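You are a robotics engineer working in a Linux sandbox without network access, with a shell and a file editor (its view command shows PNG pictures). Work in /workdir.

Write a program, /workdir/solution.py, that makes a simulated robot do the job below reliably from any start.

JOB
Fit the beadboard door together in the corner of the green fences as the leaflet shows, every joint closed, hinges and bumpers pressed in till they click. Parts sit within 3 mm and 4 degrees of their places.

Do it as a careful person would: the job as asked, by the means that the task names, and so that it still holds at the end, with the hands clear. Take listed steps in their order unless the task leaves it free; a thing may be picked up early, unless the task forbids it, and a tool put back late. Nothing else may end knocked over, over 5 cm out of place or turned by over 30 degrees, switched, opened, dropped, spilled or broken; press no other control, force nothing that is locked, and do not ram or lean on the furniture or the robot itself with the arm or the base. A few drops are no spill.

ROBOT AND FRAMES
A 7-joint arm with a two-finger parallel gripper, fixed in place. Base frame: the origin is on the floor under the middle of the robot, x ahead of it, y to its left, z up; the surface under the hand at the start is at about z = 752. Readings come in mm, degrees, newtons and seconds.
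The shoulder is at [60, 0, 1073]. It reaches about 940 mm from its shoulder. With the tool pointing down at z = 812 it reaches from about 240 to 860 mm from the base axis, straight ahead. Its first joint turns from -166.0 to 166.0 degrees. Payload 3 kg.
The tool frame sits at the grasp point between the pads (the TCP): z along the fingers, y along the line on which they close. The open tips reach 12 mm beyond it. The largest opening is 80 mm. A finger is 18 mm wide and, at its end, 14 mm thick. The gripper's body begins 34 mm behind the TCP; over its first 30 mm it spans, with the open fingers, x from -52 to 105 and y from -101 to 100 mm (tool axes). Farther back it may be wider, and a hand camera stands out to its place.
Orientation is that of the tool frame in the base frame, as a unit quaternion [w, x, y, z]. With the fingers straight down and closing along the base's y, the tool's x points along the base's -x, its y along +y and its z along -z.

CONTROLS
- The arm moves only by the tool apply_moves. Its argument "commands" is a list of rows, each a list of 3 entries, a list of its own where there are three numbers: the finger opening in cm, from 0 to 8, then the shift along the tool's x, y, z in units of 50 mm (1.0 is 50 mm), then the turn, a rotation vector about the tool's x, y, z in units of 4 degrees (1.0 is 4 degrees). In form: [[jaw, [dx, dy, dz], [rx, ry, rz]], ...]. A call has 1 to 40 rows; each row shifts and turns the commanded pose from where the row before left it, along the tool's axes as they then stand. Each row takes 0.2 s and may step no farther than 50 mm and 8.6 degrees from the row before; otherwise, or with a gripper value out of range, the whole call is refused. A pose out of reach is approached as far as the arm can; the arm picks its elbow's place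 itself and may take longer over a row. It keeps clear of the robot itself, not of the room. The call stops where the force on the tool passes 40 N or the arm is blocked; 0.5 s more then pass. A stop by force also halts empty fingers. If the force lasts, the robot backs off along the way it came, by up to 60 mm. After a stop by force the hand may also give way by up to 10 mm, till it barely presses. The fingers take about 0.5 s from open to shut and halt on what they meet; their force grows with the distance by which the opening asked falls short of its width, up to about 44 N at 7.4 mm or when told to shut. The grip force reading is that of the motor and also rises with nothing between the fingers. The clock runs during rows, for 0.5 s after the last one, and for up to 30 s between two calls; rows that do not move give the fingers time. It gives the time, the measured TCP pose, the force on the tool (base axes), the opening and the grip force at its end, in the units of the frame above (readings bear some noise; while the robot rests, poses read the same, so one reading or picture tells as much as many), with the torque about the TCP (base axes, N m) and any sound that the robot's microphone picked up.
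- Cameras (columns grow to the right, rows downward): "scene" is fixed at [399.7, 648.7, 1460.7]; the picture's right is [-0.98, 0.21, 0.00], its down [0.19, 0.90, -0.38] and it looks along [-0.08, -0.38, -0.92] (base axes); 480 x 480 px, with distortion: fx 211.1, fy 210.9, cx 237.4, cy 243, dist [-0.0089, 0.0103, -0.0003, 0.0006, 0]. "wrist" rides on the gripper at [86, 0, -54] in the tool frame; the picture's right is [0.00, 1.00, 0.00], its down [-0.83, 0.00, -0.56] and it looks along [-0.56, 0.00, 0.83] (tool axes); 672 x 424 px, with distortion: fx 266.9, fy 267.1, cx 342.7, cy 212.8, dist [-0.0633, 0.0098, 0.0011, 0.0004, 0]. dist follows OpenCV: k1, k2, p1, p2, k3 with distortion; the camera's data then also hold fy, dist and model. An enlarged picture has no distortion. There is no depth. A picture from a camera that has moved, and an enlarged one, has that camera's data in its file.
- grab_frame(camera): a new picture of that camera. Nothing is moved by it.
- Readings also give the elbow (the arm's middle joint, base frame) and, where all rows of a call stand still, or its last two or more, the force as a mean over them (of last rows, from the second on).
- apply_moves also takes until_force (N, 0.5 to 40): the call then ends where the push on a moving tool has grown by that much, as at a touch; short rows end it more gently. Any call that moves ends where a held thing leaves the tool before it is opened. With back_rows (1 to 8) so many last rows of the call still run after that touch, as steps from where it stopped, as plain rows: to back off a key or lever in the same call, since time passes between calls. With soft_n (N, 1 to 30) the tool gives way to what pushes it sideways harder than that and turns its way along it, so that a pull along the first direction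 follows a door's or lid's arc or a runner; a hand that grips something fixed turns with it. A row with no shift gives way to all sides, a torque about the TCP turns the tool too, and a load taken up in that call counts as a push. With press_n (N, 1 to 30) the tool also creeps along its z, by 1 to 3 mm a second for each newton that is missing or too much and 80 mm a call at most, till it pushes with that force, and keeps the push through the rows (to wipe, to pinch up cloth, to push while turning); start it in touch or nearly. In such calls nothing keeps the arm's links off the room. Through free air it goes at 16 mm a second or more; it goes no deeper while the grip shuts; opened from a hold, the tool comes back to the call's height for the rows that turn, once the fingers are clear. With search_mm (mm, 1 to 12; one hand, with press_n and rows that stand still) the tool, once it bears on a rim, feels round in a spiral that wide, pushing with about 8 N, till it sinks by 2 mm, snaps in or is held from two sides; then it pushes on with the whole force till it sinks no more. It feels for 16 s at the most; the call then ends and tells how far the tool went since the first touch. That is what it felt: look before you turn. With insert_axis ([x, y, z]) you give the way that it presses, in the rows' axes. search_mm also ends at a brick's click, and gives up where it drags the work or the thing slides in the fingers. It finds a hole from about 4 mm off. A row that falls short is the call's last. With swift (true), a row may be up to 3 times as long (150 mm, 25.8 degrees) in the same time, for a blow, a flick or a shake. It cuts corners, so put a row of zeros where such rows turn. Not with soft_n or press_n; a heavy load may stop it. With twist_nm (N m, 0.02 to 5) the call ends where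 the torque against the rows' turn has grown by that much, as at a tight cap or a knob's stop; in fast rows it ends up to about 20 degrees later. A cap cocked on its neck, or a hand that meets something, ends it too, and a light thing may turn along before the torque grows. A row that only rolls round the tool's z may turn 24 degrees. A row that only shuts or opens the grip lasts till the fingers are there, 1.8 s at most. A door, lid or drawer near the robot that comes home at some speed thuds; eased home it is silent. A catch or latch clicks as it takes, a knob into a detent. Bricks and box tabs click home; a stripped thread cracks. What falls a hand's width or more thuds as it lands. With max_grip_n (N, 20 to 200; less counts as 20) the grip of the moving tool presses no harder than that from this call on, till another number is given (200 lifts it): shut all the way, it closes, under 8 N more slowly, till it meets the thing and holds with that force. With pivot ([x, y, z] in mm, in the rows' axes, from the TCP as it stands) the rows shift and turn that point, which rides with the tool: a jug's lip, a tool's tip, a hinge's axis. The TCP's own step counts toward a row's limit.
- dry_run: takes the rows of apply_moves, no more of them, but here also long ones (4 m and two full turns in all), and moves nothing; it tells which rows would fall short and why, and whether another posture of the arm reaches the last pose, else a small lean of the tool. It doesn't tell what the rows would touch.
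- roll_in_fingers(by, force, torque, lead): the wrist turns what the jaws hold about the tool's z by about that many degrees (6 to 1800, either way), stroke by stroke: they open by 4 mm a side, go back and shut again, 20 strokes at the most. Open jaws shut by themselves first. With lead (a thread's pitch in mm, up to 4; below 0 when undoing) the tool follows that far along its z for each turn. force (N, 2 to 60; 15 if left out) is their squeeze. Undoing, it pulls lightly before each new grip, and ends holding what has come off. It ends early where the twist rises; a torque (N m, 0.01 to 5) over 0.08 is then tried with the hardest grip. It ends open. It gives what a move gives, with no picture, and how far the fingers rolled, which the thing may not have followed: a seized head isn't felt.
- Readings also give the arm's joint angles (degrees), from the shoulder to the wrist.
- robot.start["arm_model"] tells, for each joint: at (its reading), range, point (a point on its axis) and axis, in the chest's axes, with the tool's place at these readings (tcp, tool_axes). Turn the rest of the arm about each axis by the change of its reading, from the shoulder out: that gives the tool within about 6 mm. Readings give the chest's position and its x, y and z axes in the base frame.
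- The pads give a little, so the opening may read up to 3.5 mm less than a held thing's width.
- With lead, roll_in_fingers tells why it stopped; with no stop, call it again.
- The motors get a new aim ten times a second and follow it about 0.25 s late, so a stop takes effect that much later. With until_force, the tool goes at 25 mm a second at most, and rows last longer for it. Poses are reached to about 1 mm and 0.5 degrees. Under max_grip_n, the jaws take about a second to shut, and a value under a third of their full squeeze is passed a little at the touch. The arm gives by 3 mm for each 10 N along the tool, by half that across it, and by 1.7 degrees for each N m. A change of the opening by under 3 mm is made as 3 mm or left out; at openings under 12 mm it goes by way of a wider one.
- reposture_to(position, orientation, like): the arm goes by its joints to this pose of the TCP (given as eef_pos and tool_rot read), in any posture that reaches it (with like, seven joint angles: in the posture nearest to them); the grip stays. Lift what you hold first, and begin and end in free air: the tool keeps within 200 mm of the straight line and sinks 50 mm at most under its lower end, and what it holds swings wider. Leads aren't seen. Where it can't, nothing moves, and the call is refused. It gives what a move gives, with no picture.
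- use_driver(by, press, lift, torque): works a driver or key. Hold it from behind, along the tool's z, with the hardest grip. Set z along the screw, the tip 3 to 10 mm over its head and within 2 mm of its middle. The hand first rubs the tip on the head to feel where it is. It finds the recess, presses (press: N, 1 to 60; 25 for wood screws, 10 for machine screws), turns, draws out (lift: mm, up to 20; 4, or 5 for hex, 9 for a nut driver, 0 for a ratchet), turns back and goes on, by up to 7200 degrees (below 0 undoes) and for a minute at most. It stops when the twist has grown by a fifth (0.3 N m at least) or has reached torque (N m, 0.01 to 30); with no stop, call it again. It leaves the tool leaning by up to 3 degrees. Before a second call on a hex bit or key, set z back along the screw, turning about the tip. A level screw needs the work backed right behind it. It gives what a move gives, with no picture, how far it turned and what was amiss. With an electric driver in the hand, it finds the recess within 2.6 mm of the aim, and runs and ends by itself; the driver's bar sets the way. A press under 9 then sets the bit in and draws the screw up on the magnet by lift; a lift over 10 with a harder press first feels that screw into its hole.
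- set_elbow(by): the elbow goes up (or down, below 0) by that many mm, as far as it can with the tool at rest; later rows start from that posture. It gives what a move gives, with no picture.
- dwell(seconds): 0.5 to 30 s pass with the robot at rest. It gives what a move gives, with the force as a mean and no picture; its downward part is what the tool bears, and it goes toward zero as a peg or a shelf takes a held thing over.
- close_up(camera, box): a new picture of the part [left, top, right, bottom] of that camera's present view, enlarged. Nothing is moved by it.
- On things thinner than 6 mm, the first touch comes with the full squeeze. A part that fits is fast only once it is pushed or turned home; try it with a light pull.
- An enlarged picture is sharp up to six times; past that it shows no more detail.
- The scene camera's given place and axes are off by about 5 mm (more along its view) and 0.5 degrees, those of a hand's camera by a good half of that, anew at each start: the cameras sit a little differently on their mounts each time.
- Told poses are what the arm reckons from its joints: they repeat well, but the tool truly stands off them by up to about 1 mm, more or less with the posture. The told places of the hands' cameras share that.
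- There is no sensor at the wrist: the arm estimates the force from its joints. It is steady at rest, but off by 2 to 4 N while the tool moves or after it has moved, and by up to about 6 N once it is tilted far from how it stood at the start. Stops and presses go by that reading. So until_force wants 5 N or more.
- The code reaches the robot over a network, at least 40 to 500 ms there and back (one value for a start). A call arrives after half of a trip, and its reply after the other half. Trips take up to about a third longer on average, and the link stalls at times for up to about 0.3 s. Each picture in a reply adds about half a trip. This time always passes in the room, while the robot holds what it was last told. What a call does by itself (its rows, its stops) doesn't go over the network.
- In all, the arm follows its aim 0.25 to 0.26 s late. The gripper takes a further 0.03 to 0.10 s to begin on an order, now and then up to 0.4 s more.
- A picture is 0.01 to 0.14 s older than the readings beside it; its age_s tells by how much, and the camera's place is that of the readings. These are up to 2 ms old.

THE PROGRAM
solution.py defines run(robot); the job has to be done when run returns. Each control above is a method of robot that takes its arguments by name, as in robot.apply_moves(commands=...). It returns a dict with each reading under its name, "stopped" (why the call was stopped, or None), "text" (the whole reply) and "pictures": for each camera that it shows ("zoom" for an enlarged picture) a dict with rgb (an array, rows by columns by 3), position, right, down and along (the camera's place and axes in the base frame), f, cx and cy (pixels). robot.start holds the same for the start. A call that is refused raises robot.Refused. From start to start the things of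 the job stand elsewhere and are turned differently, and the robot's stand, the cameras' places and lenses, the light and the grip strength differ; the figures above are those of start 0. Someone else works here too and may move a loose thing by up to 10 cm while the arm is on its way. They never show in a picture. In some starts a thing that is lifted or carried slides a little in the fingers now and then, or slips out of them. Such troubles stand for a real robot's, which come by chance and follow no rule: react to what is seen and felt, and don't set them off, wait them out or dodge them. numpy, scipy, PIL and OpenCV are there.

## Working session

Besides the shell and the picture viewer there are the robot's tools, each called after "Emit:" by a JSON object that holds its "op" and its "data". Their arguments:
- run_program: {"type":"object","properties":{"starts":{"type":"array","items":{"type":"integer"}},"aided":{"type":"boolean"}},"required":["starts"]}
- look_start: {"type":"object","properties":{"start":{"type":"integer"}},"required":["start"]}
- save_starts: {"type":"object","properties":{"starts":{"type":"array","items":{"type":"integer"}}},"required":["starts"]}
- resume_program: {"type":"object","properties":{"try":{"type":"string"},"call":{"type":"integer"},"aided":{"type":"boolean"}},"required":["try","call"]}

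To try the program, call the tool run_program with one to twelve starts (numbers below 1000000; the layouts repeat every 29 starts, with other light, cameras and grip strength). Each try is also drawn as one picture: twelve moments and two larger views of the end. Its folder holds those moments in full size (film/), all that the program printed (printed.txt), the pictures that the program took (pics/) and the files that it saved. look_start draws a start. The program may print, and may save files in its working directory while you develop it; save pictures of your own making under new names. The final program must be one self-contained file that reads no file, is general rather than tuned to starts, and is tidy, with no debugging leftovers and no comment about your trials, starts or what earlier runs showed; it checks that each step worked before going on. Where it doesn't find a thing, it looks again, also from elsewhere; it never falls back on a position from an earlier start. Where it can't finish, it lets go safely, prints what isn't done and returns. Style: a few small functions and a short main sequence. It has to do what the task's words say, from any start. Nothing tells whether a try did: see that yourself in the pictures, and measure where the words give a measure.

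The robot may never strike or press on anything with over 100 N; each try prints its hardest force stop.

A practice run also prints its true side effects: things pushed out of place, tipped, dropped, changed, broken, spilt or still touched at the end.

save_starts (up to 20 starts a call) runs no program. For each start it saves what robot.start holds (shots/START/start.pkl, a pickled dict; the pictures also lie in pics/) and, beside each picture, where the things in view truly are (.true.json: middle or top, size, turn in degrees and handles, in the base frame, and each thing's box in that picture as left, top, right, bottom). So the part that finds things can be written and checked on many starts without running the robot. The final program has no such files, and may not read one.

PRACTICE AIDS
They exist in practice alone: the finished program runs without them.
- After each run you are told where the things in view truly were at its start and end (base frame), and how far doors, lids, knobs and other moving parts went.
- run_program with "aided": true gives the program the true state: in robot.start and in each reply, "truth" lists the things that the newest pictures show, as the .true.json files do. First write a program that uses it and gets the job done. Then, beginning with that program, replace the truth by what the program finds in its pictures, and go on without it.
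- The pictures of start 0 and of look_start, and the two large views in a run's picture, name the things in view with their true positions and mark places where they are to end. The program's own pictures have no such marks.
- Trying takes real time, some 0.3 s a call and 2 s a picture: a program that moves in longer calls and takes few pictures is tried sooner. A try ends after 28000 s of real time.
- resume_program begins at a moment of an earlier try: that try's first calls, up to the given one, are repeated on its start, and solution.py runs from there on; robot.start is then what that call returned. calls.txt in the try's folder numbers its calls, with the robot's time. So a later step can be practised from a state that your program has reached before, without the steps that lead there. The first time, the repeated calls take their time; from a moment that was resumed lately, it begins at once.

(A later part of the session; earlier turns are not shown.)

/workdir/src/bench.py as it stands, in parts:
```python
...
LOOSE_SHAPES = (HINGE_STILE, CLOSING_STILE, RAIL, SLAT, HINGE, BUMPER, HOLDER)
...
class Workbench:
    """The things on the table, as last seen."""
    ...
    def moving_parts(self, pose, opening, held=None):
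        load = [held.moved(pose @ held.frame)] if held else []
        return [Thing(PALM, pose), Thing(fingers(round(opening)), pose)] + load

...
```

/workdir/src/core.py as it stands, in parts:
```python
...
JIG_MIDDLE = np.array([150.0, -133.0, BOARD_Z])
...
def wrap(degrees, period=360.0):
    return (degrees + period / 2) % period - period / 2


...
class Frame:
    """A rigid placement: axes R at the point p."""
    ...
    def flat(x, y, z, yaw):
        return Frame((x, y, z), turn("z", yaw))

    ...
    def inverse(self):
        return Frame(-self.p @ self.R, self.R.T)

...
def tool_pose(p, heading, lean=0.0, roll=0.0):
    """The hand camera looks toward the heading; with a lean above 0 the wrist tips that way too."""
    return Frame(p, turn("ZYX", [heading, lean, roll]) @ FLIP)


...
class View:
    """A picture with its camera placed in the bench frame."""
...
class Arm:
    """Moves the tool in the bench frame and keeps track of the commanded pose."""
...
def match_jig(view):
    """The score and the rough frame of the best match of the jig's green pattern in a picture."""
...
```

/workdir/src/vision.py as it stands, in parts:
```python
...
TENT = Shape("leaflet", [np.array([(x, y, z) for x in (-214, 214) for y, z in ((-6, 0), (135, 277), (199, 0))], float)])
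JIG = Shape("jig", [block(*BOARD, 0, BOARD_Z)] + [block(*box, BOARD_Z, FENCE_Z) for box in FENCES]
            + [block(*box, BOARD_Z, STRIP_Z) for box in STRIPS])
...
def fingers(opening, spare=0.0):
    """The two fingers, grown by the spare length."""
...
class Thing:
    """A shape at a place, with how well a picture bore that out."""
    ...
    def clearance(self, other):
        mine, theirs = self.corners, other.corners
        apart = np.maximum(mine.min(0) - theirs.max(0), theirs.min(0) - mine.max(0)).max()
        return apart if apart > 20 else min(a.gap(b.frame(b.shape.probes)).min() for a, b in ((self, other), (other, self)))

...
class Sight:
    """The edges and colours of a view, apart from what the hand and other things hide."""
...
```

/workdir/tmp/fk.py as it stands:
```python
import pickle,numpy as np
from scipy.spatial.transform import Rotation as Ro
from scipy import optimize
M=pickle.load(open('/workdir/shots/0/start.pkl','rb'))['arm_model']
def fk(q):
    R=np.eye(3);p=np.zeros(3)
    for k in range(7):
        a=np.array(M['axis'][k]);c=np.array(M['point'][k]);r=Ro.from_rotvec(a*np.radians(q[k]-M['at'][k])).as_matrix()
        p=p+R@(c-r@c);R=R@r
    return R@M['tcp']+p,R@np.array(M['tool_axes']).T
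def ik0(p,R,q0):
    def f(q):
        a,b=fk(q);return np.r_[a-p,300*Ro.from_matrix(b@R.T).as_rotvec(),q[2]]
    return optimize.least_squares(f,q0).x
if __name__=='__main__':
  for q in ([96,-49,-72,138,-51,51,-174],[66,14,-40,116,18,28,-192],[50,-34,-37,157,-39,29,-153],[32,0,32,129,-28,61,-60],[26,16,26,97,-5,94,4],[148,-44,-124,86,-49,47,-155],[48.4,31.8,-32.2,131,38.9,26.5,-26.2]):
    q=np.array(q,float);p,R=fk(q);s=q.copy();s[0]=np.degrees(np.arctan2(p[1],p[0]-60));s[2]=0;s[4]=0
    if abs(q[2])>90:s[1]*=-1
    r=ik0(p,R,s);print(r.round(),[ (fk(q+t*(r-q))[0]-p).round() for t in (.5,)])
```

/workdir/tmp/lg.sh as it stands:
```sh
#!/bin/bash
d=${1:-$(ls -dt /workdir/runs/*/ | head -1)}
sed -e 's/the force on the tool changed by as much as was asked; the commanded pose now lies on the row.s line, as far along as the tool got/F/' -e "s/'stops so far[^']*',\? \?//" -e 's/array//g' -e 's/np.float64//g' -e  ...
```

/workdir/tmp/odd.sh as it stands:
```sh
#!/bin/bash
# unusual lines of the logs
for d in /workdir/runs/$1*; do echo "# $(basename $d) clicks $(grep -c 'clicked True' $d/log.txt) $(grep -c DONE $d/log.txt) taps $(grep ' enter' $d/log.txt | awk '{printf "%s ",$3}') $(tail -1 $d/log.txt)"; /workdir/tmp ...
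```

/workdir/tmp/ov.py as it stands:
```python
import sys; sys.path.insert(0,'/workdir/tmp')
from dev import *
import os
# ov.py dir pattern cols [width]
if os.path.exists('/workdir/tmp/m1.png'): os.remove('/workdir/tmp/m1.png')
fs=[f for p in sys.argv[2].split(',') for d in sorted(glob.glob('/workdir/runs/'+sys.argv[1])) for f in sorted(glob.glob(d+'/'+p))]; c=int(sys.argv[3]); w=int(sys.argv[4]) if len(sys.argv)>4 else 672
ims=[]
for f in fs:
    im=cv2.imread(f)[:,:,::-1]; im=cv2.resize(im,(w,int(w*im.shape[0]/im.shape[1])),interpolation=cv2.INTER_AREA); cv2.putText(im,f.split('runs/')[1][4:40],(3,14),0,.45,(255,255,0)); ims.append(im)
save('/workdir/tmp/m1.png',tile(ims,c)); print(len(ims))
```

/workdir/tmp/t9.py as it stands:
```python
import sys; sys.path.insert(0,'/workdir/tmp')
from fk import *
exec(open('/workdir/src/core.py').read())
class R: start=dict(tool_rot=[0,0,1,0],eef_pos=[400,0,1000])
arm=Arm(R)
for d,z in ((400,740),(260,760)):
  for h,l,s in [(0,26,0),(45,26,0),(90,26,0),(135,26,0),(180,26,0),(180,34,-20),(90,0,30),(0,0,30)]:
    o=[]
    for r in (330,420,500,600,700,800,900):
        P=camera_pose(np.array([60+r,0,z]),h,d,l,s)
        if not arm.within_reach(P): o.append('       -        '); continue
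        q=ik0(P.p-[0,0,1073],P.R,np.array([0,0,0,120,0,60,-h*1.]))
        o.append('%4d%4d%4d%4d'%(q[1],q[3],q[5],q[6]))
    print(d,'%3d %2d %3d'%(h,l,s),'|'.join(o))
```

Emit:
{"op": "run_program", "data": {"starts": [0,1,3,4,5,6,10,2], "aided": true}}

```text
start 0: the program ran to its end; ended at 663 s after 433 calls; force stops 0; side effects: none; picture: runs/025_start0/film.png
truly, at the start (base frame, mm): hinge stile middle [286.0, 387.0, 749.0], turned -45.0 degrees; closing stile middle [625.0, 96.0, 749.0], turned 138.0 degrees; door rail middle [195.0, 455.0, 749.0], turned -44.0 degrees; door rail middle [659.0, -7.0, 749.0], turned 131.0 degrees; beadboard slat middle [175.0, 625.0, 746.0], turned -148.0 degrees; beadboard slat middle [725.0, -64.0, 746.0], turned -40.0 degrees; beadboard slat middle [332.0, 691.0, 746.0], turned 140.0 degrees; beadboard slat middle [-7.0, 600.0, 746.0], turned -44.0 degrees; press-in hinge middle [826.0, -149.0, 758.0], turned -141.0 degrees; press-in hinge middle [837.0, 89.0, 758.0], turned -154.0 degrees; door bumper middle [795.0, -215.0, 746.0], turned 113.0 degrees; door leaflet middle [690.0, 557.0, 873.0], turned -56.0 degrees
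truly, at the end (base frame, mm): hinge stile middle [397.0, 359.0, 761.0], turned -45.0 degrees; closing stile middle [556.0, 200.0, 761.0], turned 135.0 degrees; door rail middle [550.0, 353.0, 761.0], turned -135.0 degrees; door rail middle [405.0, 207.0, 761.0], turned 45.0 degrees; beadboard slat middle [492.0, 265.0, 765.0], turned 135.0 degrees; beadboard slat middle [462.0, 295.0, 765.0], turned -45.0 degrees; beadboard slat middle [432.0, 326.0, 765.0], turned 135.0 degrees; beadboard slat middle [522.0, 235.0, 765.0], turned -45.0 degrees; press-in hinge middle [372.0, 471.0, 758.0], turned -169.0 degrees; press-in hinge middle [837.0, 89.0, 758.0], turned -154.0 degrees; door leaflet middle [690.0, 557.0, 873.0], turned -56.0 degrees
Stopped: the hinge could not be picked up. Not done: hinge 1, hinge 2, bumper 1, bumper 2, closing the joints.

start 1: the program ran to its end; ended at 907 s after 552 calls; force stops 0; side effects: none; picture: runs/025_start1/film.png
truly, at the start (base frame, mm): hinge stile middle [200.0, 544.0, 749.0], turned -41.0 degrees; closing stile middle [552.0, 192.0, 749.0], turned 136.0 degrees; door rail middle [114.0, 576.0, 749.0], turned -45.0 degrees; door rail middle [796.0, 308.0, 749.0], turned 30.0 degrees; beadboard slat middle [37.0, 655.0, 746.0], turned -43.0 degrees; beadboard slat middle [576.0, 92.0, 746.0], turned -51.0 degrees; beadboard slat middle [323.0, 805.0, 746.0], turned 62.0 degrees; beadboard slat middle [-91.0, 687.0, 746.0], turned 104.0 degrees; press-in hinge middle [765.0, 44.0, 758.0], turned 157.0 degrees; press-in hinge middle [722.0, -74.0, 758.0], turned -104.0 degrees; door bumper middle [525.0, 242.0, 746.0], turned -134.0 degrees; door bumper middle [752.0, 184.0, 746.0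], turned -112.0 degrees; bumper holder middle [635.0, -41.0, 748.0], turned 45.0 degrees
truly, at the end (base frame, mm): hinge stile middle [291.0, 465.0, 761.0], turned -45.0 degrees; closing stile middle [451.0, 306.0, 761.0], turned 135.0 degrees; door rail middle [444.0, 458.0, 761.0], turned -135.0 degrees; door rail middle [299.0, 313.0, 761.0], turned 45.0 degrees; beadboard slat middle [326.0, 431.0, 765.0], turned -45.0 degrees; beadboard slat middle [356.0, 401.0, 765.0], turned 135.0 degrees; beadboard slat middle [416.0, 341.0, 765.0], turned -45.0 degrees; beadboard slat middle [386.0, 371.0, 765.0], turned -45.0 degrees; press-in hinge middle [168.0, 477.0, 758.0], turned 91.0 degrees; press-in hinge middle [341.0, 521.0, 801.0], turned -45.0 degrees; door leaflet middle [625.0, 630.0, 873.0], turned -34.0 degrees
Stopped: the hinge could not be picked up. Not done: hinge 2, bumper 1, bumper 2, closing the joints.

start 3: the program ran to its end; ended at 944 s after 532 calls; force stops 0; side effects: none; picture: runs/025_start3/film.png
truly, at the start (base frame, mm): hinge stile middle [266.0, 522.0, 749.0], turned -42.0 degrees; closing stile middle [578.0, 188.0, 749.0], turned 138.0 degrees; door rail middle [174.0, 561.0, 749.0], turned -38.0 degrees; door rail middle [611.0, 92.0, 749.0], turned 131.0 degrees; beadboard slat middle [127.0, 627.0, 746.0], turned -47.0 degrees; beadboard slat middle [809.0, -48.0, 746.0], turned 127.0 degrees; beadboard slat middle [300.0, 729.0, 746.0], turned -133.0 degrees; beadboard slat middle [69.0, 714.0, 746.0], turned 117.0 degrees; press-in hinge middle [784.0, 237.0, 758.0], turned 82.0 degrees; press-in hinge middle [778.0, 91.0, 758.0], turned 120.0 degrees; door bumper middle [672.0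, 56.0, 746.0], turned -89.0 degrees; door bumper middle [632.0, -18.0, 746.0], turned -135.0 degrees
truly, at the end (base frame, mm): hinge stile middle [362.0, 465.0, 761.0], turned -45.0 degrees; closing stile middle [521.0, 306.0, 761.0], turned 135.0 degrees; door rail middle [515.0, 459.0, 761.0], turned -135.0 degrees; door rail middle [369.0, 313.0, 761.0], turned 45.0 degrees; beadboard slat middle [396.0, 432.0, 765.0], turned 135.0 degrees; beadboard slat middle [426.0, 402.0, 765.0], turned -45.0 degrees; beadboard slat middle [487.0, 341.0, 765.0], turned 135.0 degrees; beadboard slat middle [457.0, 371.0, 765.0], turned -45.0 degrees; press-in hinge middle [329.0, 608.0, 750.0], turned -121.0 degrees; press-in hinge middle [778.0, 91.0, 758.0], turned 120.0 degrees; door leaflet middle [697.0, 569.0, 873.0], turned -48.0 degrees
Stopped: the hinge could not be picked up. Not done: hinge 1, hinge 2, bumper 1, bumper 2, closing the joints.

start 4: the program ran to its end; ended at 375 s after 284 calls; force stops 0; side effects: none; picture: runs/025_start4/film.png
truly, at the start (base frame, mm): hinge stile middle [256.0, 433.0, 749.0], turned -44.0 degrees; closing stile middle [605.0, 126.0, 749.0], turned 135.0 degrees; door rail middle [183.0, 471.0, 749.0], turned -49.0 degrees; door rail middle [643.0, 15.0, 749.0], turned 137.0 degrees; beadboard slat middle [117.0, 554.0, 746.0], turned -63.0 degrees; beadboard slat middle [796.0, -61.0, 746.0], turned -135.0 degrees; beadboard slat middle [275.0, 687.0, 746.0], turned -174.0 degrees; beadboard slat middle [92.0, 733.0, 746.0], turned 156.0 degrees; press-in hinge middle [880.0, 183.0, 758.0], turned -66.0 degrees; press-in hinge middle [787.0, 123.0, 758.0], turned 18.0 degrees;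 door bumper middle [766.0, -154.0, 746.0], turned 45.0 degrees; door bumper middle [631.0, -120.0, 746.0], turned 10.0 degrees; bumper holder middle [706.0, -112.0, 748.0], turned 45.0 degrees
truly, at the end (base frame, mm): hinge stile middle [362.0, 395.0, 761.0], turned -45.0 degrees; closing stile middle [605.0, 126.0, 749.0], turned 135.0 degrees; door rail middle [183.0, 471.0, 749.0], turned -49.0 degrees; door rail middle [530.0, 373.0, 761.0], turned -135.0 degrees; beadboard slat middle [117.0, 554.0, 746.0], turned -63.0 degrees; beadboard slat middle [275.0, 687.0, 746.0], turned -174.0 degrees; beadboard slat middle [92.0, 733.0, 746.0], turned 156.0 degrees; door leaflet middle [695.0, 459.0, 873.0], turned -54.0 degrees
Stopped: the first rail does not go home. Not done: first rail, slat 1, slat 2, slat 3, slat 4, second rail, closing stile, hinge 1, hinge 2, bumper 1, bumper 2, closing the joints.

start 5: the program ran to its end; ended at 679 s after 403 calls; force stops 0; side effects: none; picture: runs/025_start5/film.png
truly, at the start (base frame, mm): hinge stile middle [211.0, 560.0, 749.0], turned -47.0 degrees; closing stile middle [592.0, 267.0, 749.0], turned 139.0 degrees; door rail middle [145.0, 617.0, 749.0], turned -45.0 degrees; door rail middle [596.0, 148.0, 749.0], turned 136.0 degrees; beadboard slat middle [82.0, 669.0, 746.0], turned -44.0 degrees; beadboard slat middle [644.0, 73.0, 746.0], turned -50.0 degrees; beadboard slat middle [288.0, 815.0, 746.0], turned 144.0 degrees; beadboard slat middle [-8.0, 735.0, 746.0], turned -38.0 degrees; press-in hinge middle [727.0, -63.0, 758.0], turned -161.0 degrees; press-in hinge middle [845.0, 184.0, 758.0], turned -29.0 degrees; door bumper middle [476.0, 129.0, 746.0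], turned -68.0 degrees; door bumper middle [686.0, 258.0, 746.0], turned 133.0 degrees
truly, at the end (base frame, mm): hinge stile middle [326.0, 501.0, 761.0], turned -45.0 degrees; closing stile middle [486.0, 341.0, 761.0], turned 135.0 degrees; door rail middle [479.0, 494.0, 761.0], turned -135.0 degrees; door rail middle [334.0, 349.0, 761.0], turned 45.0 degrees; beadboard slat middle [361.0, 467.0, 765.0], turned -45.0 degrees; beadboard slat middle [421.0, 407.0, 765.0], turned 135.0 degrees; beadboard slat middle [452.0, 376.0, 765.0], turned 135.0 degrees; beadboard slat middle [391.0, 437.0, 765.0], turned -45.0 degrees; press-in hinge middle [363.0, 571.0, 789.0], turned -45.0 degrees; press-in hinge middle [845.0, 184.0, 758.0], turned -29.0 degrees; door leaflet middle [640.0, 718.0, 873.0], turned -57.0 degrees
Stopped: the hinge could not be picked up. Not done: hinge 1, hinge 2, bumper 1, bumper 2, closing the joints.

start 6: the simulator could not run this start; take another

start 10: the program ran to its end; ended at 1159 s after 758 calls; force stops 0; side effects: none; picture: runs/025_start10/film.png
truly, at the start (base frame, mm): hinge stile middle [281.0, 404.0, 749.0], turned -46.0 degrees; closing stile middle [648.0, 100.0, 749.0], turned 130.0 degrees; door rail middle [227.0, 475.0, 749.0], turned -50.0 degrees; door rail middle [743.0, 58.0, 749.0], turned 128.0 degrees; beadboard slat middle [364.0, 610.0, 746.0], turned 68.0 degrees; beadboard slat middle [887.0, 4.0, 746.0], turned -121.0 degrees; beadboard slat middle [178.0, 691.0, 746.0], turned -106.0 degrees; beadboard slat middle [101.0, 522.0, 746.0], turned 151.0 degrees; press-in hinge middle [870.0, 174.0, 758.0], turned 106.0 degrees; press-in hinge middle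 [638.0, -60.0, 758.0], turned 159.0 degrees; door bumper middle [781.0, -75.0, 746.0], turned -122.0 degrees; door bumper middle [820.0, -84.0, 746.0], turned 7.0 degrees; bumper holder middle [741.0, -147.0, 748.0], turned 45.0 degrees
truly, at the end (base frame, mm): hinge stile middle [396.0, 359.0, 761.0], turned -45.0 degrees; closing stile middle [557.0, 200.0, 761.0], turned 135.0 degrees; door rail middle [550.0, 353.0, 761.0], turned -135.0 degrees; door rail middle [405.0, 207.0, 761.0], turned 45.0 degrees; beadboard slat middle [462.0, 295.0, 765.0], turned -45.0 degrees; beadboard slat middle [522.0, 235.0, 765.0], turned 135.0 degrees; beadboard slat middle [432.0, 325.0, 765.0], turned 135.0 degrees; beadboard slat middle [492.0, 265.0, 765.0], turned 135.0 degrees; press-in hinge middle [870.0, 174.0, 758.0], turned 106.0 degrees; press-in hinge middle [412.0, 447.0, 778.0], turned 135.0 degrees; door leaflet middle [723.0, 476.0, 873.0], turned -50.0 degrees
Stopped: the hinge does not click into its hole. Not done: hinge 1, hinge 2, bumper 1, bumper 2, closing the joints.

start 2: the program ran to its end; ended at 797 s after 479 calls; force stops 1, the hardest at 42 N; side effects: none; picture: runs/025_start2/film.png
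truly, at the start (base frame, mm): hinge stile middle [335.0, 459.0, 749.0], turned -48.0 degrees; closing stile middle [665.0, 127.0, 749.0], turned -48.0 degrees; door rail middle [192.0, 449.0, 749.0], turned -50.0 degrees; door rail middle [670.0, -7.0, 749.0], turned 139.0 degrees; beadboard slat middle [146.0, 531.0, 746.0], turned -43.0 degrees; beadboard slat middle [712.0, -78.0, 746.0], turned -44.0 degrees; beadboard slat middle [335.0, 672.0, 746.0], turned -43.0 degrees; beadboard slat middle [88.0, 635.0, 746.0], turned -50.0 degrees; press-in hinge middle [854.0, -124.0, 758.0], turned -45.0 degrees; press-in hinge middle [910.0, 15.0, 758.0], turned -154.0 degrees; door bumper middle [799.0, -157.0, 746.0], turned -171.0 degrees; door bumper middle [779.0, 323.0, 746.0], turned 177.0 degrees; bumper holder middle [741.0, -147.0, 748.0], turned 45.0 degrees
truly, at the end (base frame, mm): hinge stile middle [397.0, 359.0, 761.0], turned -45.0 degrees; closing stile middle [665.0, 127.0, 749.0], turned -48.0 degrees; door rail middle [192.0, 449.0, 749.0], turned -50.0 degrees; door rail middle [550.0, 352.0, 761.0], turned -135.0 degrees; beadboard slat middle [462.0, 295.0, 765.0], turned -45.0 degrees; beadboard slat middle [511.0, 234.0, 772.0], turned -44.0 degrees; beadboard slat middle [432.0, 326.0, 765.0], turned -45.0 degrees; beadboard slat middle [492.0, 265.0, 765.0], turned 135.0 degrees; press-in hinge middle [854.0, -124.0, 758.0], turned -45.0 degrees; press-in hinge middle [910.0, 15.0, 758.0], turned -154.0 degrees; door bumper middle [779.0, 323.0, 746.0], turned 177.0 degrees; bumper holder middle [741.0, -147.0, 748.0], turned 45.0 degrees; carpenter pencil middle [1107.0, 241.0, 744.0], turned -30.0 degrees
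Stopped: no slat is to be found. Not done: slat 4, second rail, closing stile, hinge 1, hinge 2, bumper 1, bumper 2, closing the joints.
```

```bash
cd /workdir && tmp/odd.sh 025 190 16
```

```text
# 025_start0 clicks 0 0 taps 5  cpu 45.4
NOTE straighten [ 37. 10. -21. 111. -24. 68. -68.] [ 37. 10. -21. 111. -24. 68. -68.]
NOTE straighten [ 12. 48. -21. 53. -10. 84. -82.] [ 12. 48. -21. 53. -10. 84. -82.]
== slat 4 n 244 t 349.0
 drag slat (-428.6 -245.4 0.0 y1.4) [-39. 45. -0.] [60. 1. 0.]
NOTE straighten [ 61. 11. -22. 128. -28. 51. -58.] [ 61. 11. -22. 128. -28. 51. -58.]
== second rail n 289 t 426.9
NOTE straighten [ 68. -6. -22. 149. -37. 50. -47.] [ 20. -6. 26. 149. -31. 48. -51.]
== hinge n 355 t 530.5
 clicked False
 LOST hinge (4.9 -55.5 65.2 y-5.3 t92)
 SEEK hinge [ 5. -55. 65.] ['0.89 (-67.2 -65.9 0.0 y-124.5) T(-68.7 -69.7 17.9 y-124 t92)', '0.62 (-64.7 -69.2 36.0 y-123.3 t170) T(-68.7 -69.7 17.9 y-124 t92)'] cpu 9 n 429
 NOTE no drag hinge (-64.7 -69.2 36.0 y-123.3 t170)
Trouble ion.py", line 1065, in bring
 raise Trouble(f"the {shape.name} could not be picked up")
<run_path>.Trouble: the hinge could not be picked up
# 025_start1 clicks 1 0 taps 0 4 0  cpu 358.8
NOTE straighten [ 20. 2. 19. 127. 21. 60. 58.] [ 20. 2. 19. 127. 21. 60. 58.]
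NOTE straighten [ 48. -20. -22. 144. -29. 35. -138.] [ 43. -19. -17. 144. -26. 34. -140.]
NOTE straighten [ 55. -5. -22. 127. -29. 68. -61.] [ 14. -5. 18. 128. -26. 66. -63.]
NOTE straighten [ 4. 40. 20. 70. -39. 60. -112.] [ 28. 39. -16. 72. -12. 54. -123.]
== slat 1 n 150 t 212.2
NOTE straighten [ 52. 9. 19. 130. -36. 54. -52.] [ 94. 9. -23. 130. -29. 51. -57.]
== slat 2 n 183 t 268.5
NOTE straighten [ 88. 8. -22. 132. -30. 51. -56.] [ 88. 8. -22. 132. -30. 51. -56.]
== slat 4 n 249 t 383.5
 drag slat (-190.0 132.6 0.0 y107.3) [117. -20. 0.] [ 41. -80. 0.]
== closing stile n 324 t 515.7
 NOT there closing stile score 0.96 (406.2 -152.1 0.0 y-179.2) 0.95 was (405.3 -139.1 0.0 y-179.1) T(404.5 -138.8 8.6 y-179 t0)
 SEEK closing stile [ 405. -139. 0.] ['0.99 (405.5 -139.0 0.0 y-179.1) T(404.5 -138.8 8.6 y-179 t0)'] cpu 1 n 340
== hinge n 414 t 654.8
 clicked False
 LOST hinge (4.0 -204.2 61.0 y10.2 t92)
# 025_start10 clicks 0 0 taps 0 0 6 0 6 0  cpu 107.6
NOTE straighten [ 5. 1. 16. 128. 22. 60. 57.] [ 5. 1. 16. 128. 22. 60. 57.]
NOTE straighten [ 28. -8. -16. 134. -22. 34. -139.] [ 33. -8. -21. 133. -24. 34. -138.]
NOTE straighten [ 48. -12. -16. 140. -7. 42. -164.] [ 48. -12. -16. 140. -7. 42. -164.]
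NOTE straighten [ 42. 10. -27. 111. -23. 68. -69.] [ 34. 9. -18. 111. -24. 68. -68.]
NOTE straighten [ 12. 48. -21. 53. -10. 84. -82.] [ 12. 48. -21. 53. -10. 84. -82.]
== first rail n 118 t 151.4
 LOST rail (485.4 -98.1 0.0 y173.5)
 SEEK rail [485. -98. 0.] ['0.95 (484.0 -98.4 -0.8 y173.6 t3) T(485.7 -99.7 8.9 y173 t0)'] cpu 1 n 141
 grip False
== second rail n 301 t 431.5
 LOST rail (484.6 -98.2 -0.8 y173.4 t3)
 SEEK rail [485. -98. -1.] ['0.95 (484.1 -98.3 -0.8 y173.6 t3) T(485.7 -99.7 8.9 y173 t0)'] cpu 1 n 322
 grip False
NOTE straighten [ 30. -6. 16. 149. -32. 49. -51.] [ 22. -6. 25. 149. -31. 48. -52.]
== hinge n 388 t 556.8
 clicked False
# 025_start2 clicks 0 0 taps  cpu 46.4
NOTE straighten [ -4. 3. 25. 126. 20. 60. 59.] [ -4. 3. 25. 126. 20. 60. 59.]
NOTE straighten [ 44. 10. -29. 111. -22. 67. -69.] [ 34. 9. -18. 111. -24. 68. -67.]
NOTE straighten [ 12. 48. -21. 54. -10. 84. -82.] [ 13. 48. -24. 54. -8. 84. -83.]
== slat 3 n 211 t 374.6
NOTE straighten [ 60. 8. -16. 131. -30. 51. -56.] [ 60. 8. -16. 131. -30. 51. -56.]
== slat 4 n 244 t 439.2
NOTE straighten [ 59. 11. -20. 128. -28. 52. -58.] [ 59. 11. -20. 128. -28. 52. -58.]
 measured False slat 0.81 (201.3 -136.9 18.5 y-0.8) T(200.7 -137.7 30.3 y-1 t19)
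NOTE straighten [ 61. 11. -22. 128. -28. 51. -58.] [ 61. 11. -22. 128. -28. 51. -58.]
 measured False slat 0.76 (193.7 -136.5 18.5 y-0.1) T(193.6 -137.7 31.3 y0 t24)
!!STOP stopped in row 9: the force on the tool passed its n 307 p [ 196. -232. 26.] a [91. 1. 1.] F [-3. -6. 1.] w 0.2 J [ 44. 22. -14. 149. 28. 12. -42.]
NOTE straighten [ 62. 11. -23. 128. -27. 52. -59.] [ 62. 11. -23. 128. -27. 52. -59.]
 measured False slat 0.81 (196.7 -136.5 18.5 y0.7) T(196.5 -137.7 31.3 y1 t21)
 LOST slat (196.7 -136.5 18.5 y0.7)
NOTE straighten [ 62. -2. -20. 122. -28. 70. -63.] [ 22. -3. 20. 122. -26. 70. -65.]
NOTE straighten [ 22. 4. 20. 127. -31. 60. -58.] [ 57. 4. -16. 127. -28. 59. -60.]
# 025_start3 clicks 0 0 taps 0 0 0  cpu 195.4
NOTE straighten [ 42. -9. -19. 135. -22. 34. -140.] [ 42. -9. -18. 135. -23. 34. -140.]
NOTE straighten [ 56. 7. -29. 114. -24. 67. -67.] [ 48. 6. -20. 114. -25. 67. -66.]
NOTE straighten [ 27. 36. -25. 75. -12. 76. -80.] [ 25. 35. -23. 75. -13. 76. -79.]
== closing stile n 307 t 523.3
NOTE straighten [ 65. 17. -21. 121. -25. 51. -61.] [ 65. 17. -21. 121. -25. 51. -61.]
== hinge n 340 t 577.6
 clicked False
 LOST hinge (4.7 -54.4 60.4 y-2.4 t92)
 SEEK hinge [ 5. -54. 60.] ['0.91 (-64.1 -65.7 0.0 y-115.1) T(-65.1 -68.8 17.8 y-115 t92)'] cpu 9 n 397
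 clicked False
 LOST hinge (4.9 -55.0 61.1 y3.3 t92)
 SEEK hinge [ 5. -55. 61.] ['0.87 (23.8 -61.1 30.7 y143.8 t2) T(21.2 -57.5 47.8 y180 t93)'] cpu 10 n 452
!!STOP stopped in row 7: the held thing left the tool; th n 489 p [ 15. -55. 149.] a [148. -13. 0.] F [-2. -3. 0.] w 0.0 J [ 27. 28. 29. 116. -6. 31. -46.]
 clicked False
 LOST hinge (4.9 -55.0 61.7 y-1.6 t92)
 SEEK hinge [ 5. -55. 62.] ['0.54 (-102.1 -53.1 7.6 y97.5 t34) T(-96.2 -51.8 9.8 y-76 t107)'] cpu 9 n 512
# 025_start4 clicks 0 0 taps  cpu 27.0
NOTE straighten [ 35. -12. -18. 138. -24. 34. -139.] [ 35. -12. -18. 138. -24. 34. -139.]
NOTE straighten [ 57. 4. -36. 117. -25. 67. -66.] [ 46. 4. -25. 118. -26. 67. -65.]
NOTE straighten [ 23. 38. -28. 73. -9. 76. -81.] [ 21. 37. -25. 73. -11. 76. -80.]
== first rail n 113 t 139.4
 push 180 NOTE none
 measured False rail 0.96 (161.8 -26.2 12.0 y-90.0) T(163.1 -27.3 21.2 y-90 t0)
 push 180 NOTE none
 measured False rail 0.97 (161.8 -26.1 12.0 y-90.0) T(163.1 -27.3 21.2 y-90 t0)
 push 180 NOTE none
 measured False rail 0.96 (161.9 -26.3 12.0 y-90.0) T(163.1 -27.3 21.2 y-90 t0)
 LOST rail (161.9 -26.3 12.0 y-90.0)
 SEEK rail [162. -26. 12.] ['0.96 (161.5 -26.1 13.0 y-90.0 t1) T(163.1 -27.3 21.2 y-90 t0)'] cpu 1 n 170
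 push 180 NOTE none
 measured False rail 0.96 (160.5 -26.2 12.0 y-89.9) T(161.7 -27.3 21.2 y-90 t0)
 push 180 NOTE none
 measured False rail 0.96 (160.3 -26.2 12.0 y-90.0) T(161.7 -27.3 21.2 y-90 t0)
# 025_start5 clicks 0 0 taps 0  cpu 69.7
NOTE straighten [ 62. 3. -29. 119. -26. 67. -65.] [ 62. 3. -29. 119. -26. 67. -65.]
NOTE straighten [ 39. 30. -34. 87. -10. 72. -80.] [ 39. 30. -34. 87. -10. 72. -80.]
NOTE straighten [ 27. 51. -17. 51. -8. 63. -126.] [ 27. 51. -17. 51. -8. 63. -126.]
== closing stile n 311 t 493.6
NOTE straighten [ 71. 16. -22. 122. -25. 51. -61.] [ 71. 16. -22. 122. -25. 51. -61.]
== hinge n 344 t 547.6
 clicked False
 LOST hinge (5.0 -55.7 60.8 y-1.3 t92)
 SEEK hinge [ 5. -56. 61.] ['0.73 (8.1 -55.0 62.4 y179.2 t176) T(3.7 -54.8 48.1 y-0 t69)', '0.73 (8.1 -55.0 62.4 y179.2 t176) T(3.7 -54.8 48.1 y-0 t69)'] cpu 10 n 399
 NOTE no drag hinge (8.1 -55.0 62.4 y179.2 t176)
Trouble ion.py", line 1065, in bring
 raise Trouble(f"the {shape.name} could not be picked up")
<run_path>.Trouble: the hinge could not be picked up
# 025_start6 clicks 1 0 taps 0 0 0 0 0 4  == gave up n 712 t 1191.6
NOTE straighten [ 58. -0. -19. 129. 22. 60. 57.] [ 58. -0. -19. 129. 22. 60. 57.]
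NOTE straighten [ 62. -25. -36. 145. -39. 38. -132.] [ 42. -21. -17. 146. -26. 34. -140.]
NOTE straighten [ 54. 39. -25. 70. -11. 77. -80.] [ 54. 39. -25. 70. -11. 77. -80.]
NOTE straighten [ 61. -5. -28. 127. -30. 68. -60.] [ 10. -5. 21. 128. -26. 66. -64.]
NOTE straighten [ 4. 39. 19. 71. -38. 59. -112.] [ 28. 38. -16. 72. -12. 54. -123.]
== slat 4 n 246 t 386.2
 drag slat (-324.4 26.0 0.0 y146.1) [129. -20. 0.] [ 19. -23. 0.]
NOTE straighten [ 73. 7. -16. 133. -31. 51. -55.] [ 73. 7. -16. 133. -31. 51. -55.]
 measured False slat 0.88 (206.6 -129.8 18.5 y0.0) T(206.1 -129.7 25.2 y180 t0)
NOTE straighten [ 76. 7. -20. 133. -30. 51. -56.] [ 76. 7. -20. 133. -30. 51. -56.]
== second rail n 308 t 488.7
NOTE straighten [ 84. -7. -15. 150. -36. 50. -48.] [ 49. -7. 19. 150. -31. 48. -51.]
== hinge n 373 t 607.5
 clicked False
 LOST hinge (4.2 -55.9 61.0 y2.1 t93)
 SEEK hinge [ 4. -56. 61.] ['0.90 (12.0 -53.3 29.9 y152.4) T(8.2 -50.4 47.2 y180 t91)'] cpu 10 n 428
```

```bash
cd /workdir && ls -l --time-style=full-iso solution.py tmp/t9.py tmp/fk.py runs/024_start1/log.txt runs/025_*/log.txt runs/025_*/film.png | awk '{print $7,$9}' | cut -c1-8,19-; ls -lt --time-style=full-iso runs/025_start6 | head -8; tmp/lg.sh runs/025_start6 | tail -12 | cut -c1-200; tail -3 runs/025_start6/calls.txt | cut -c1-300
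```

```text
20:20:25 runs/024_start1/log.txt
00:00:00 runs/025_start0/film.png
20:38:56 runs/025_start0/log.txt
00:00:00 runs/025_start1/film.png
20:48:59 runs/025_start1/log.txt
00:00:00 runs/025_start10/film.png
20:49:24 runs/025_start10/log.txt
00:00:00 runs/025_start2/film.png
20:40:25 runs/025_start2/log.txt
00:00:00 runs/025_start3/film.png
20:46:04 runs/025_start3/log.txt
00:00:00 runs/025_start4/film.png
20:33:25 runs/025_start4/log.txt
00:00:00 runs/025_start5/film.png
20:39:24 runs/025_start5/log.txt
01:08:07 runs/025_start6/log.txt
20:26:21 solution.py
20:23:29 tmp/fk.py
20:24:25 tmp/t9.py
total 11528
-rw-r--r-- 1 agent agent   11505 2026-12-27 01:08:07.017089017 +0000 log.txt
-rw-r--r-- 1 agent agent    3357 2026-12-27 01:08:07.017089017 +0000 state_712.pkl
drwxr-xr-x 2 agent agent   12288 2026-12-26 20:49:35.842491118 +0000 pics
-rw-r--r-- 1 agent agent 1707500 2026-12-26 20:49:27.666797311 +0000 seek_709.pkl
-rw-r--r-- 1 agent agent   65024 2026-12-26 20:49:27.665771960 +0000 ov_051_seek.jpg
-rw-r--r-- 1 agent agent   66657 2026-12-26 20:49:27.662734908 +0000 ov_050_seek.jpg
-rw-r--r-- 1 agent agent   59681 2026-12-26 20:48:00.872840021 +0000 ov_049_lineup.jpg
 NOTE no drag hinge (7.3 -207.0 62.8 y178.7 t169)
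 NOTE no drag hinge (7.3 -207.0 62.8 y178.7 t169)
 NOTE no drag hinge (7.3 -207.0 62.8 y178.7 t169)
 NOTE no drag hinge (7.3 -207.0 62.8 y178.7 t169)
Trouble ion.py", line 1065, in bring
 thing = lay(bench, take(bench, shape, tips, targets))
 ~~~~^^^^^^^^^^^^^^^^^^^^^^^^^^^^^
 File "solution.py", line 1020, in take
 raise Trouble(f"the {shape.name} could not be picked up")
<run_path>.Trouble: the hinge could not be picked up

== gave up n 712 t 1191.6tail: cannot open 'runs/025_start6/calls.txt' for reading: No such file or directory
```

```bash
cd /workdir && cat > tmp/off.py <<'E'
import pickle,glob,time,sys,os
os.environ['OMP_NUM_THREADS']='1'
for f in ('core','vision','bench','hands','job'): exec(open('/workdir/src/%s.py'%f).read())
np.set_printoptions(suppress=True,precision=1)
class R: start=dict(tool_rot=[0,0,1,0],eef_pos=[400,0,1000])
SH={s.name:s for s in LOOSE_SHAPES+(TENT,JIG)}
def fs(f):
    t=np.degrees(np.arccos(min(1,f.R[2,2]))); return '(%.1f %.1f %.1f y%.1f%s)'%(*f.p,f.yaw,' t%.0f'%t if t>.5 else '')
def load(p):
    D=pickle.load(open(p if p[0]=='/' else '/workdir/runs/'+p,'rb')); arm=Arm(R); arm.bench=Frame(*D['bench']); arm.mount=Frame(*D['mount'])
    b=Workbench(arm,D['white']); T=lambda L:[Thing(SH[n],Frame(p,R),s) for n,p,R,s in L]
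    b.fixed,b.loose,b.built=T(D['fixed']),T(D['loose']),T(D['built']); b.D=D
    if 'pics' in D: b.sights=[Sight(View(pic,arm.bench,arm.mount),b.white,b.fixed[1:]+[Thing(fingers(round(w),1.5),Frame(*P))]) for pic,P,w in D['pics']]
    return b
E
cat > tmp/t10.py <<'E'
exec(open('/workdir/tmp/off.py').read())
b=load('025_start4/state_113.pkl'); print(fs(b.fixed[1].frame))
P=tool_pose((273,-27,27.4),180)
for t in b.fixed+b.loose+b.built: print(t.shape.name,fs(t.frame),[round(p.clearance(t),1) for p in b.moving_parts(P,10)])
E
python3 tmp/t10.py | head -8;  tmp/lg.sh runs/025_start10 | grep -B4 -A7 "LOST rail" | cut -c1-250 | head -36
```

```text
(204.4 59.6 0.0 y-9.0)
jig (0.0 0.0 0.0 y0.0) [np.float64(40.4), np.float64(3.0)]
leaflet (204.4 59.6 0.0 y-9.0) [np.float64(-4.2), np.float64(43.8)]
closing stile (389.3 -148.2 0.0 y-179.6) [np.float64(42.4), np.float64(76.9)]
slat (-402.4 -82.0 0.0 y21.2) [np.float64(571.6), np.float64(615.3)]
bumper (579.1 -306.5 0.0 y-125.0) [np.float64(193.9), np.float64(287.6)]
slat (-257.8 -191.2 0.0 y162.4) [np.float64(431.7), np.float64(475.4)]
bumper (700.5 -235.0 0.0 y-90.4) [np.float64(316.0), np.float64(409.7)]
 measured True hinge stile 1.00 (27.0 -129.5 12.0 y0.1) T(27.5 -130.3 20.9 y-0 t0)
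== first rail n 118 t 151.4
 there rail 0.99 (484.3 -99.1 0.0 y173.4) -> (485.4 -98.1 0.0 y173.5) T(485.7 -99.7 8.9 y173 t0)
 grip cost 0 [84. 0. 0.]
 LOST rail (485.4 -98.1 0.0 y173.5)
 scan [485. -98. 0.] ['bumper 1.00 (604.3 -163.2 0.0 y102.8)', 'closing stile 1.00 (400.6 -210.6 0.0 y174.6)', 'slat 0.98 (626.1 -36.3 0.0 y103.6)', 'rail 0.94 (484.6 -99.0 0.0 y173.5)']
 SEEK rail [485. -98. 0.] ['0.95 (484.0 -98.4 -0.8 y173.6 t3) T(485.7 -99.7 8.9 y173 t0)'] cpu 1 n 141
 grip False
 there rail 0.98 (-175.3 -169.5 0.0 y-5.0) -> (-174.5 -169.2 0.0 y-5.1) T(-174.1 -169.0 8.9 y-5 t0)
 grip cost 0 [-95. 0. 0.]
 let go (162.2 -29.7 12.5 y-90.0) w 53.4
 there rail 0.99 (162.0 -30.0 12.0 y-90.0) -> (161.4 -28.7 12.0 y-90.0) T(162.6 -29.3 20.9 y-90 t0)
--
 measured True slat 0.84 (204.2 -129.5 18.5 y-0.0) T(205.0 -129.8 24.9 y180 t0)
== second rail n 301 t 431.5
 there rail 0.98 (484.0 -98.4 -0.8 y173.6 t3) -> (484.6 -98.2 -0.8 y173.4 t3) T(485.7 -99.7 8.9 y173 t0)
 grip cost 18 [85. 21. 3.]
 LOST rail (484.6 -98.2 -0.8 y173.4 t3)
 scan [485. -98. -1.] ['bumper 1.00 (604.3 -163.2 0.0 y102.8)', 'closing stile 1.00 (400.8 -210.4 0.0 y174.6)', 'rail 0.93 (484.8 -98.9 0.0 y173.5)']
 SEEK rail [485. -98. -1.] ['0.95 (484.1 -98.3 -0.8 y173.6 t3) T(485.7 -99.7 8.9 y173 t0)'] cpu 1 n 322
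 grip False
 there rail 0.95 (484.1 -98.3 -0.8 y173.6 t3) -> (484.7 -97.9 -0.8 y173.5 t3) T(485.7 -99.7 8.9 y173 t0)
 grip cost 13 [85. 21. 3.]
 let go (162.4 -262.3 12.0 y89.9) w 53.7
 there rail 0.99 (162.0 -262.0 12.0 y90.0) -> (161.3 -261.7 12.0 y90.4) T(161.0 -262.7 20.9 y90 t0)
```

```bash
cd /workdir && sed -n '124,132p;305,313p' runs/025_start10/calls.txt | cut -c1-420; cat > tmp/t11.py <<'E'
exec(open('/workdir/tmp/off.py').read())
import json
for s in range(29):
    d=pickle.load(open('/workdir/shots/%d/start.pkl'%s,'rb'))
    T=[t for f in glob.glob('/workdir/shots/%d/**/*.true.json'%s,recursive=True) for t in (lambda j: j if isinstance(j,list) else j.get('things',j))(json.load(open(f))) if 'leaflet' in t['name']]
    sc,fr=max((match_jig(View(p)) for p in d['pictures'].values()),key=lambda m:m[0])
    t=T[0]; y=wrap(t['yaw']-round(fr.yaw/45)*45); fr=Frame.flat(*fr(JIG_MIDDLE),round(fr.yaw/45)*45)@Frame(-JIG_MIDDLE)
    c=fr.inverse()(t['centre']); print(s,c[:2].round(),round(y),end=' | ')
E
python3 tmp/t11.py
```

```text
124 160.4 s apply_moves
125 160.6 s dry_run
126 163.6 s apply_moves
127 163.7 s grab_frame
128 165.6 s close_up
129 165.9 s close_up
130 166.1 s close_up
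131 166.4 s close_up
132 166.7 s close_up
305 437.1 s apply_moves
306 438.9 s apply_moves
307 440.3 s apply_moves
308 440.4 s dry_run
309 443.7 s apply_moves
310 443.8 s grab_frame
311 445.5 s close_up
312 445.7 s close_up
313 446.0 s close_up
0 [ 94. 214.] -11 | Traceback (most recent call last):
  File "/workdir/tmp/t11.py", line 7, in <module>
    t=T[0]; y=wrap(t['yaw']-round(fr.yaw/45)*45); fr=Frame.flat(*fr(JIG_MIDDLE),round(fr.yaw/45)*45)@Frame(-JIG_MIDDLE)
      ~^^^
IndexError: list index out of range
```

```bash
cd /workdir && sed -n '118,124p' runs/025_start10/calls.txt; sed -n '301,307p' runs/025_start10/calls.txt; ls runs/025_start10 | head -20 | tr '\n' ' '; for d in runs/02[25]*; do grep -o 'leaflet 0.00.*' $d/log.txt; done | tr '\n' ' '; python3 tmp/ov.py 025_start10 'ov_003*,ov_004*' 2
```

```text
118 151.6 s grab_frame
119 151.9 s dry_run
120 156.1 s apply_moves
121 156.3 s grab_frame
122 157.2 s apply_moves
123 159.2 s apply_moves
124 160.4 s apply_moves
301 431.6 s grab_frame
302 432.0 s dry_run
303 436.0 s apply_moves
304 436.2 s grab_frame
305 437.1 s apply_moves
306 438.9 s apply_moves
307 440.3 s apply_moves
calls.txt film film.png log.txt ov_001_hinge_stile.jpg ov_002_hinge_stile.jpg ov_003_rail.jpg ov_004_seek.jpg ov_005_seek.jpg ov_006_rail.jpg ov_007_rail.jpg ov_008_slat.jpg ov_009_slat.jpg ov_010_slat.jpg ov_011_slat.jpg ov_012_slat.jpg ov_013_slat.jpg ov_014_slat.jpg ov_015_slat.jpg ov_016_rail.jpg leaflet 0.00 [ 78. 126.] leaflet 0.00 [164. 132.] leaflet 0.00 [169.  91.] leaflet 0.00 [190.  88.] leaflet 0.00 [205.  59.] leaflet 0.00 [ 78. 154.] leaflet 0.00 [ 52. 158.] leaflet 0.00 [241. 177.] leaflet 0.00 [ 77. 126.] leaflet 0.00 [164. 132.] leaflet 0.00 [169.  91.] leaflet 0.00 [ 51. 146.] leaflet 0.00 [186.  88.] leaflet 0.00 [204.  60.]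 leaflet 0.00 [ 78. 155.] leaflet 0.00 [ 51. 159.] 2
```

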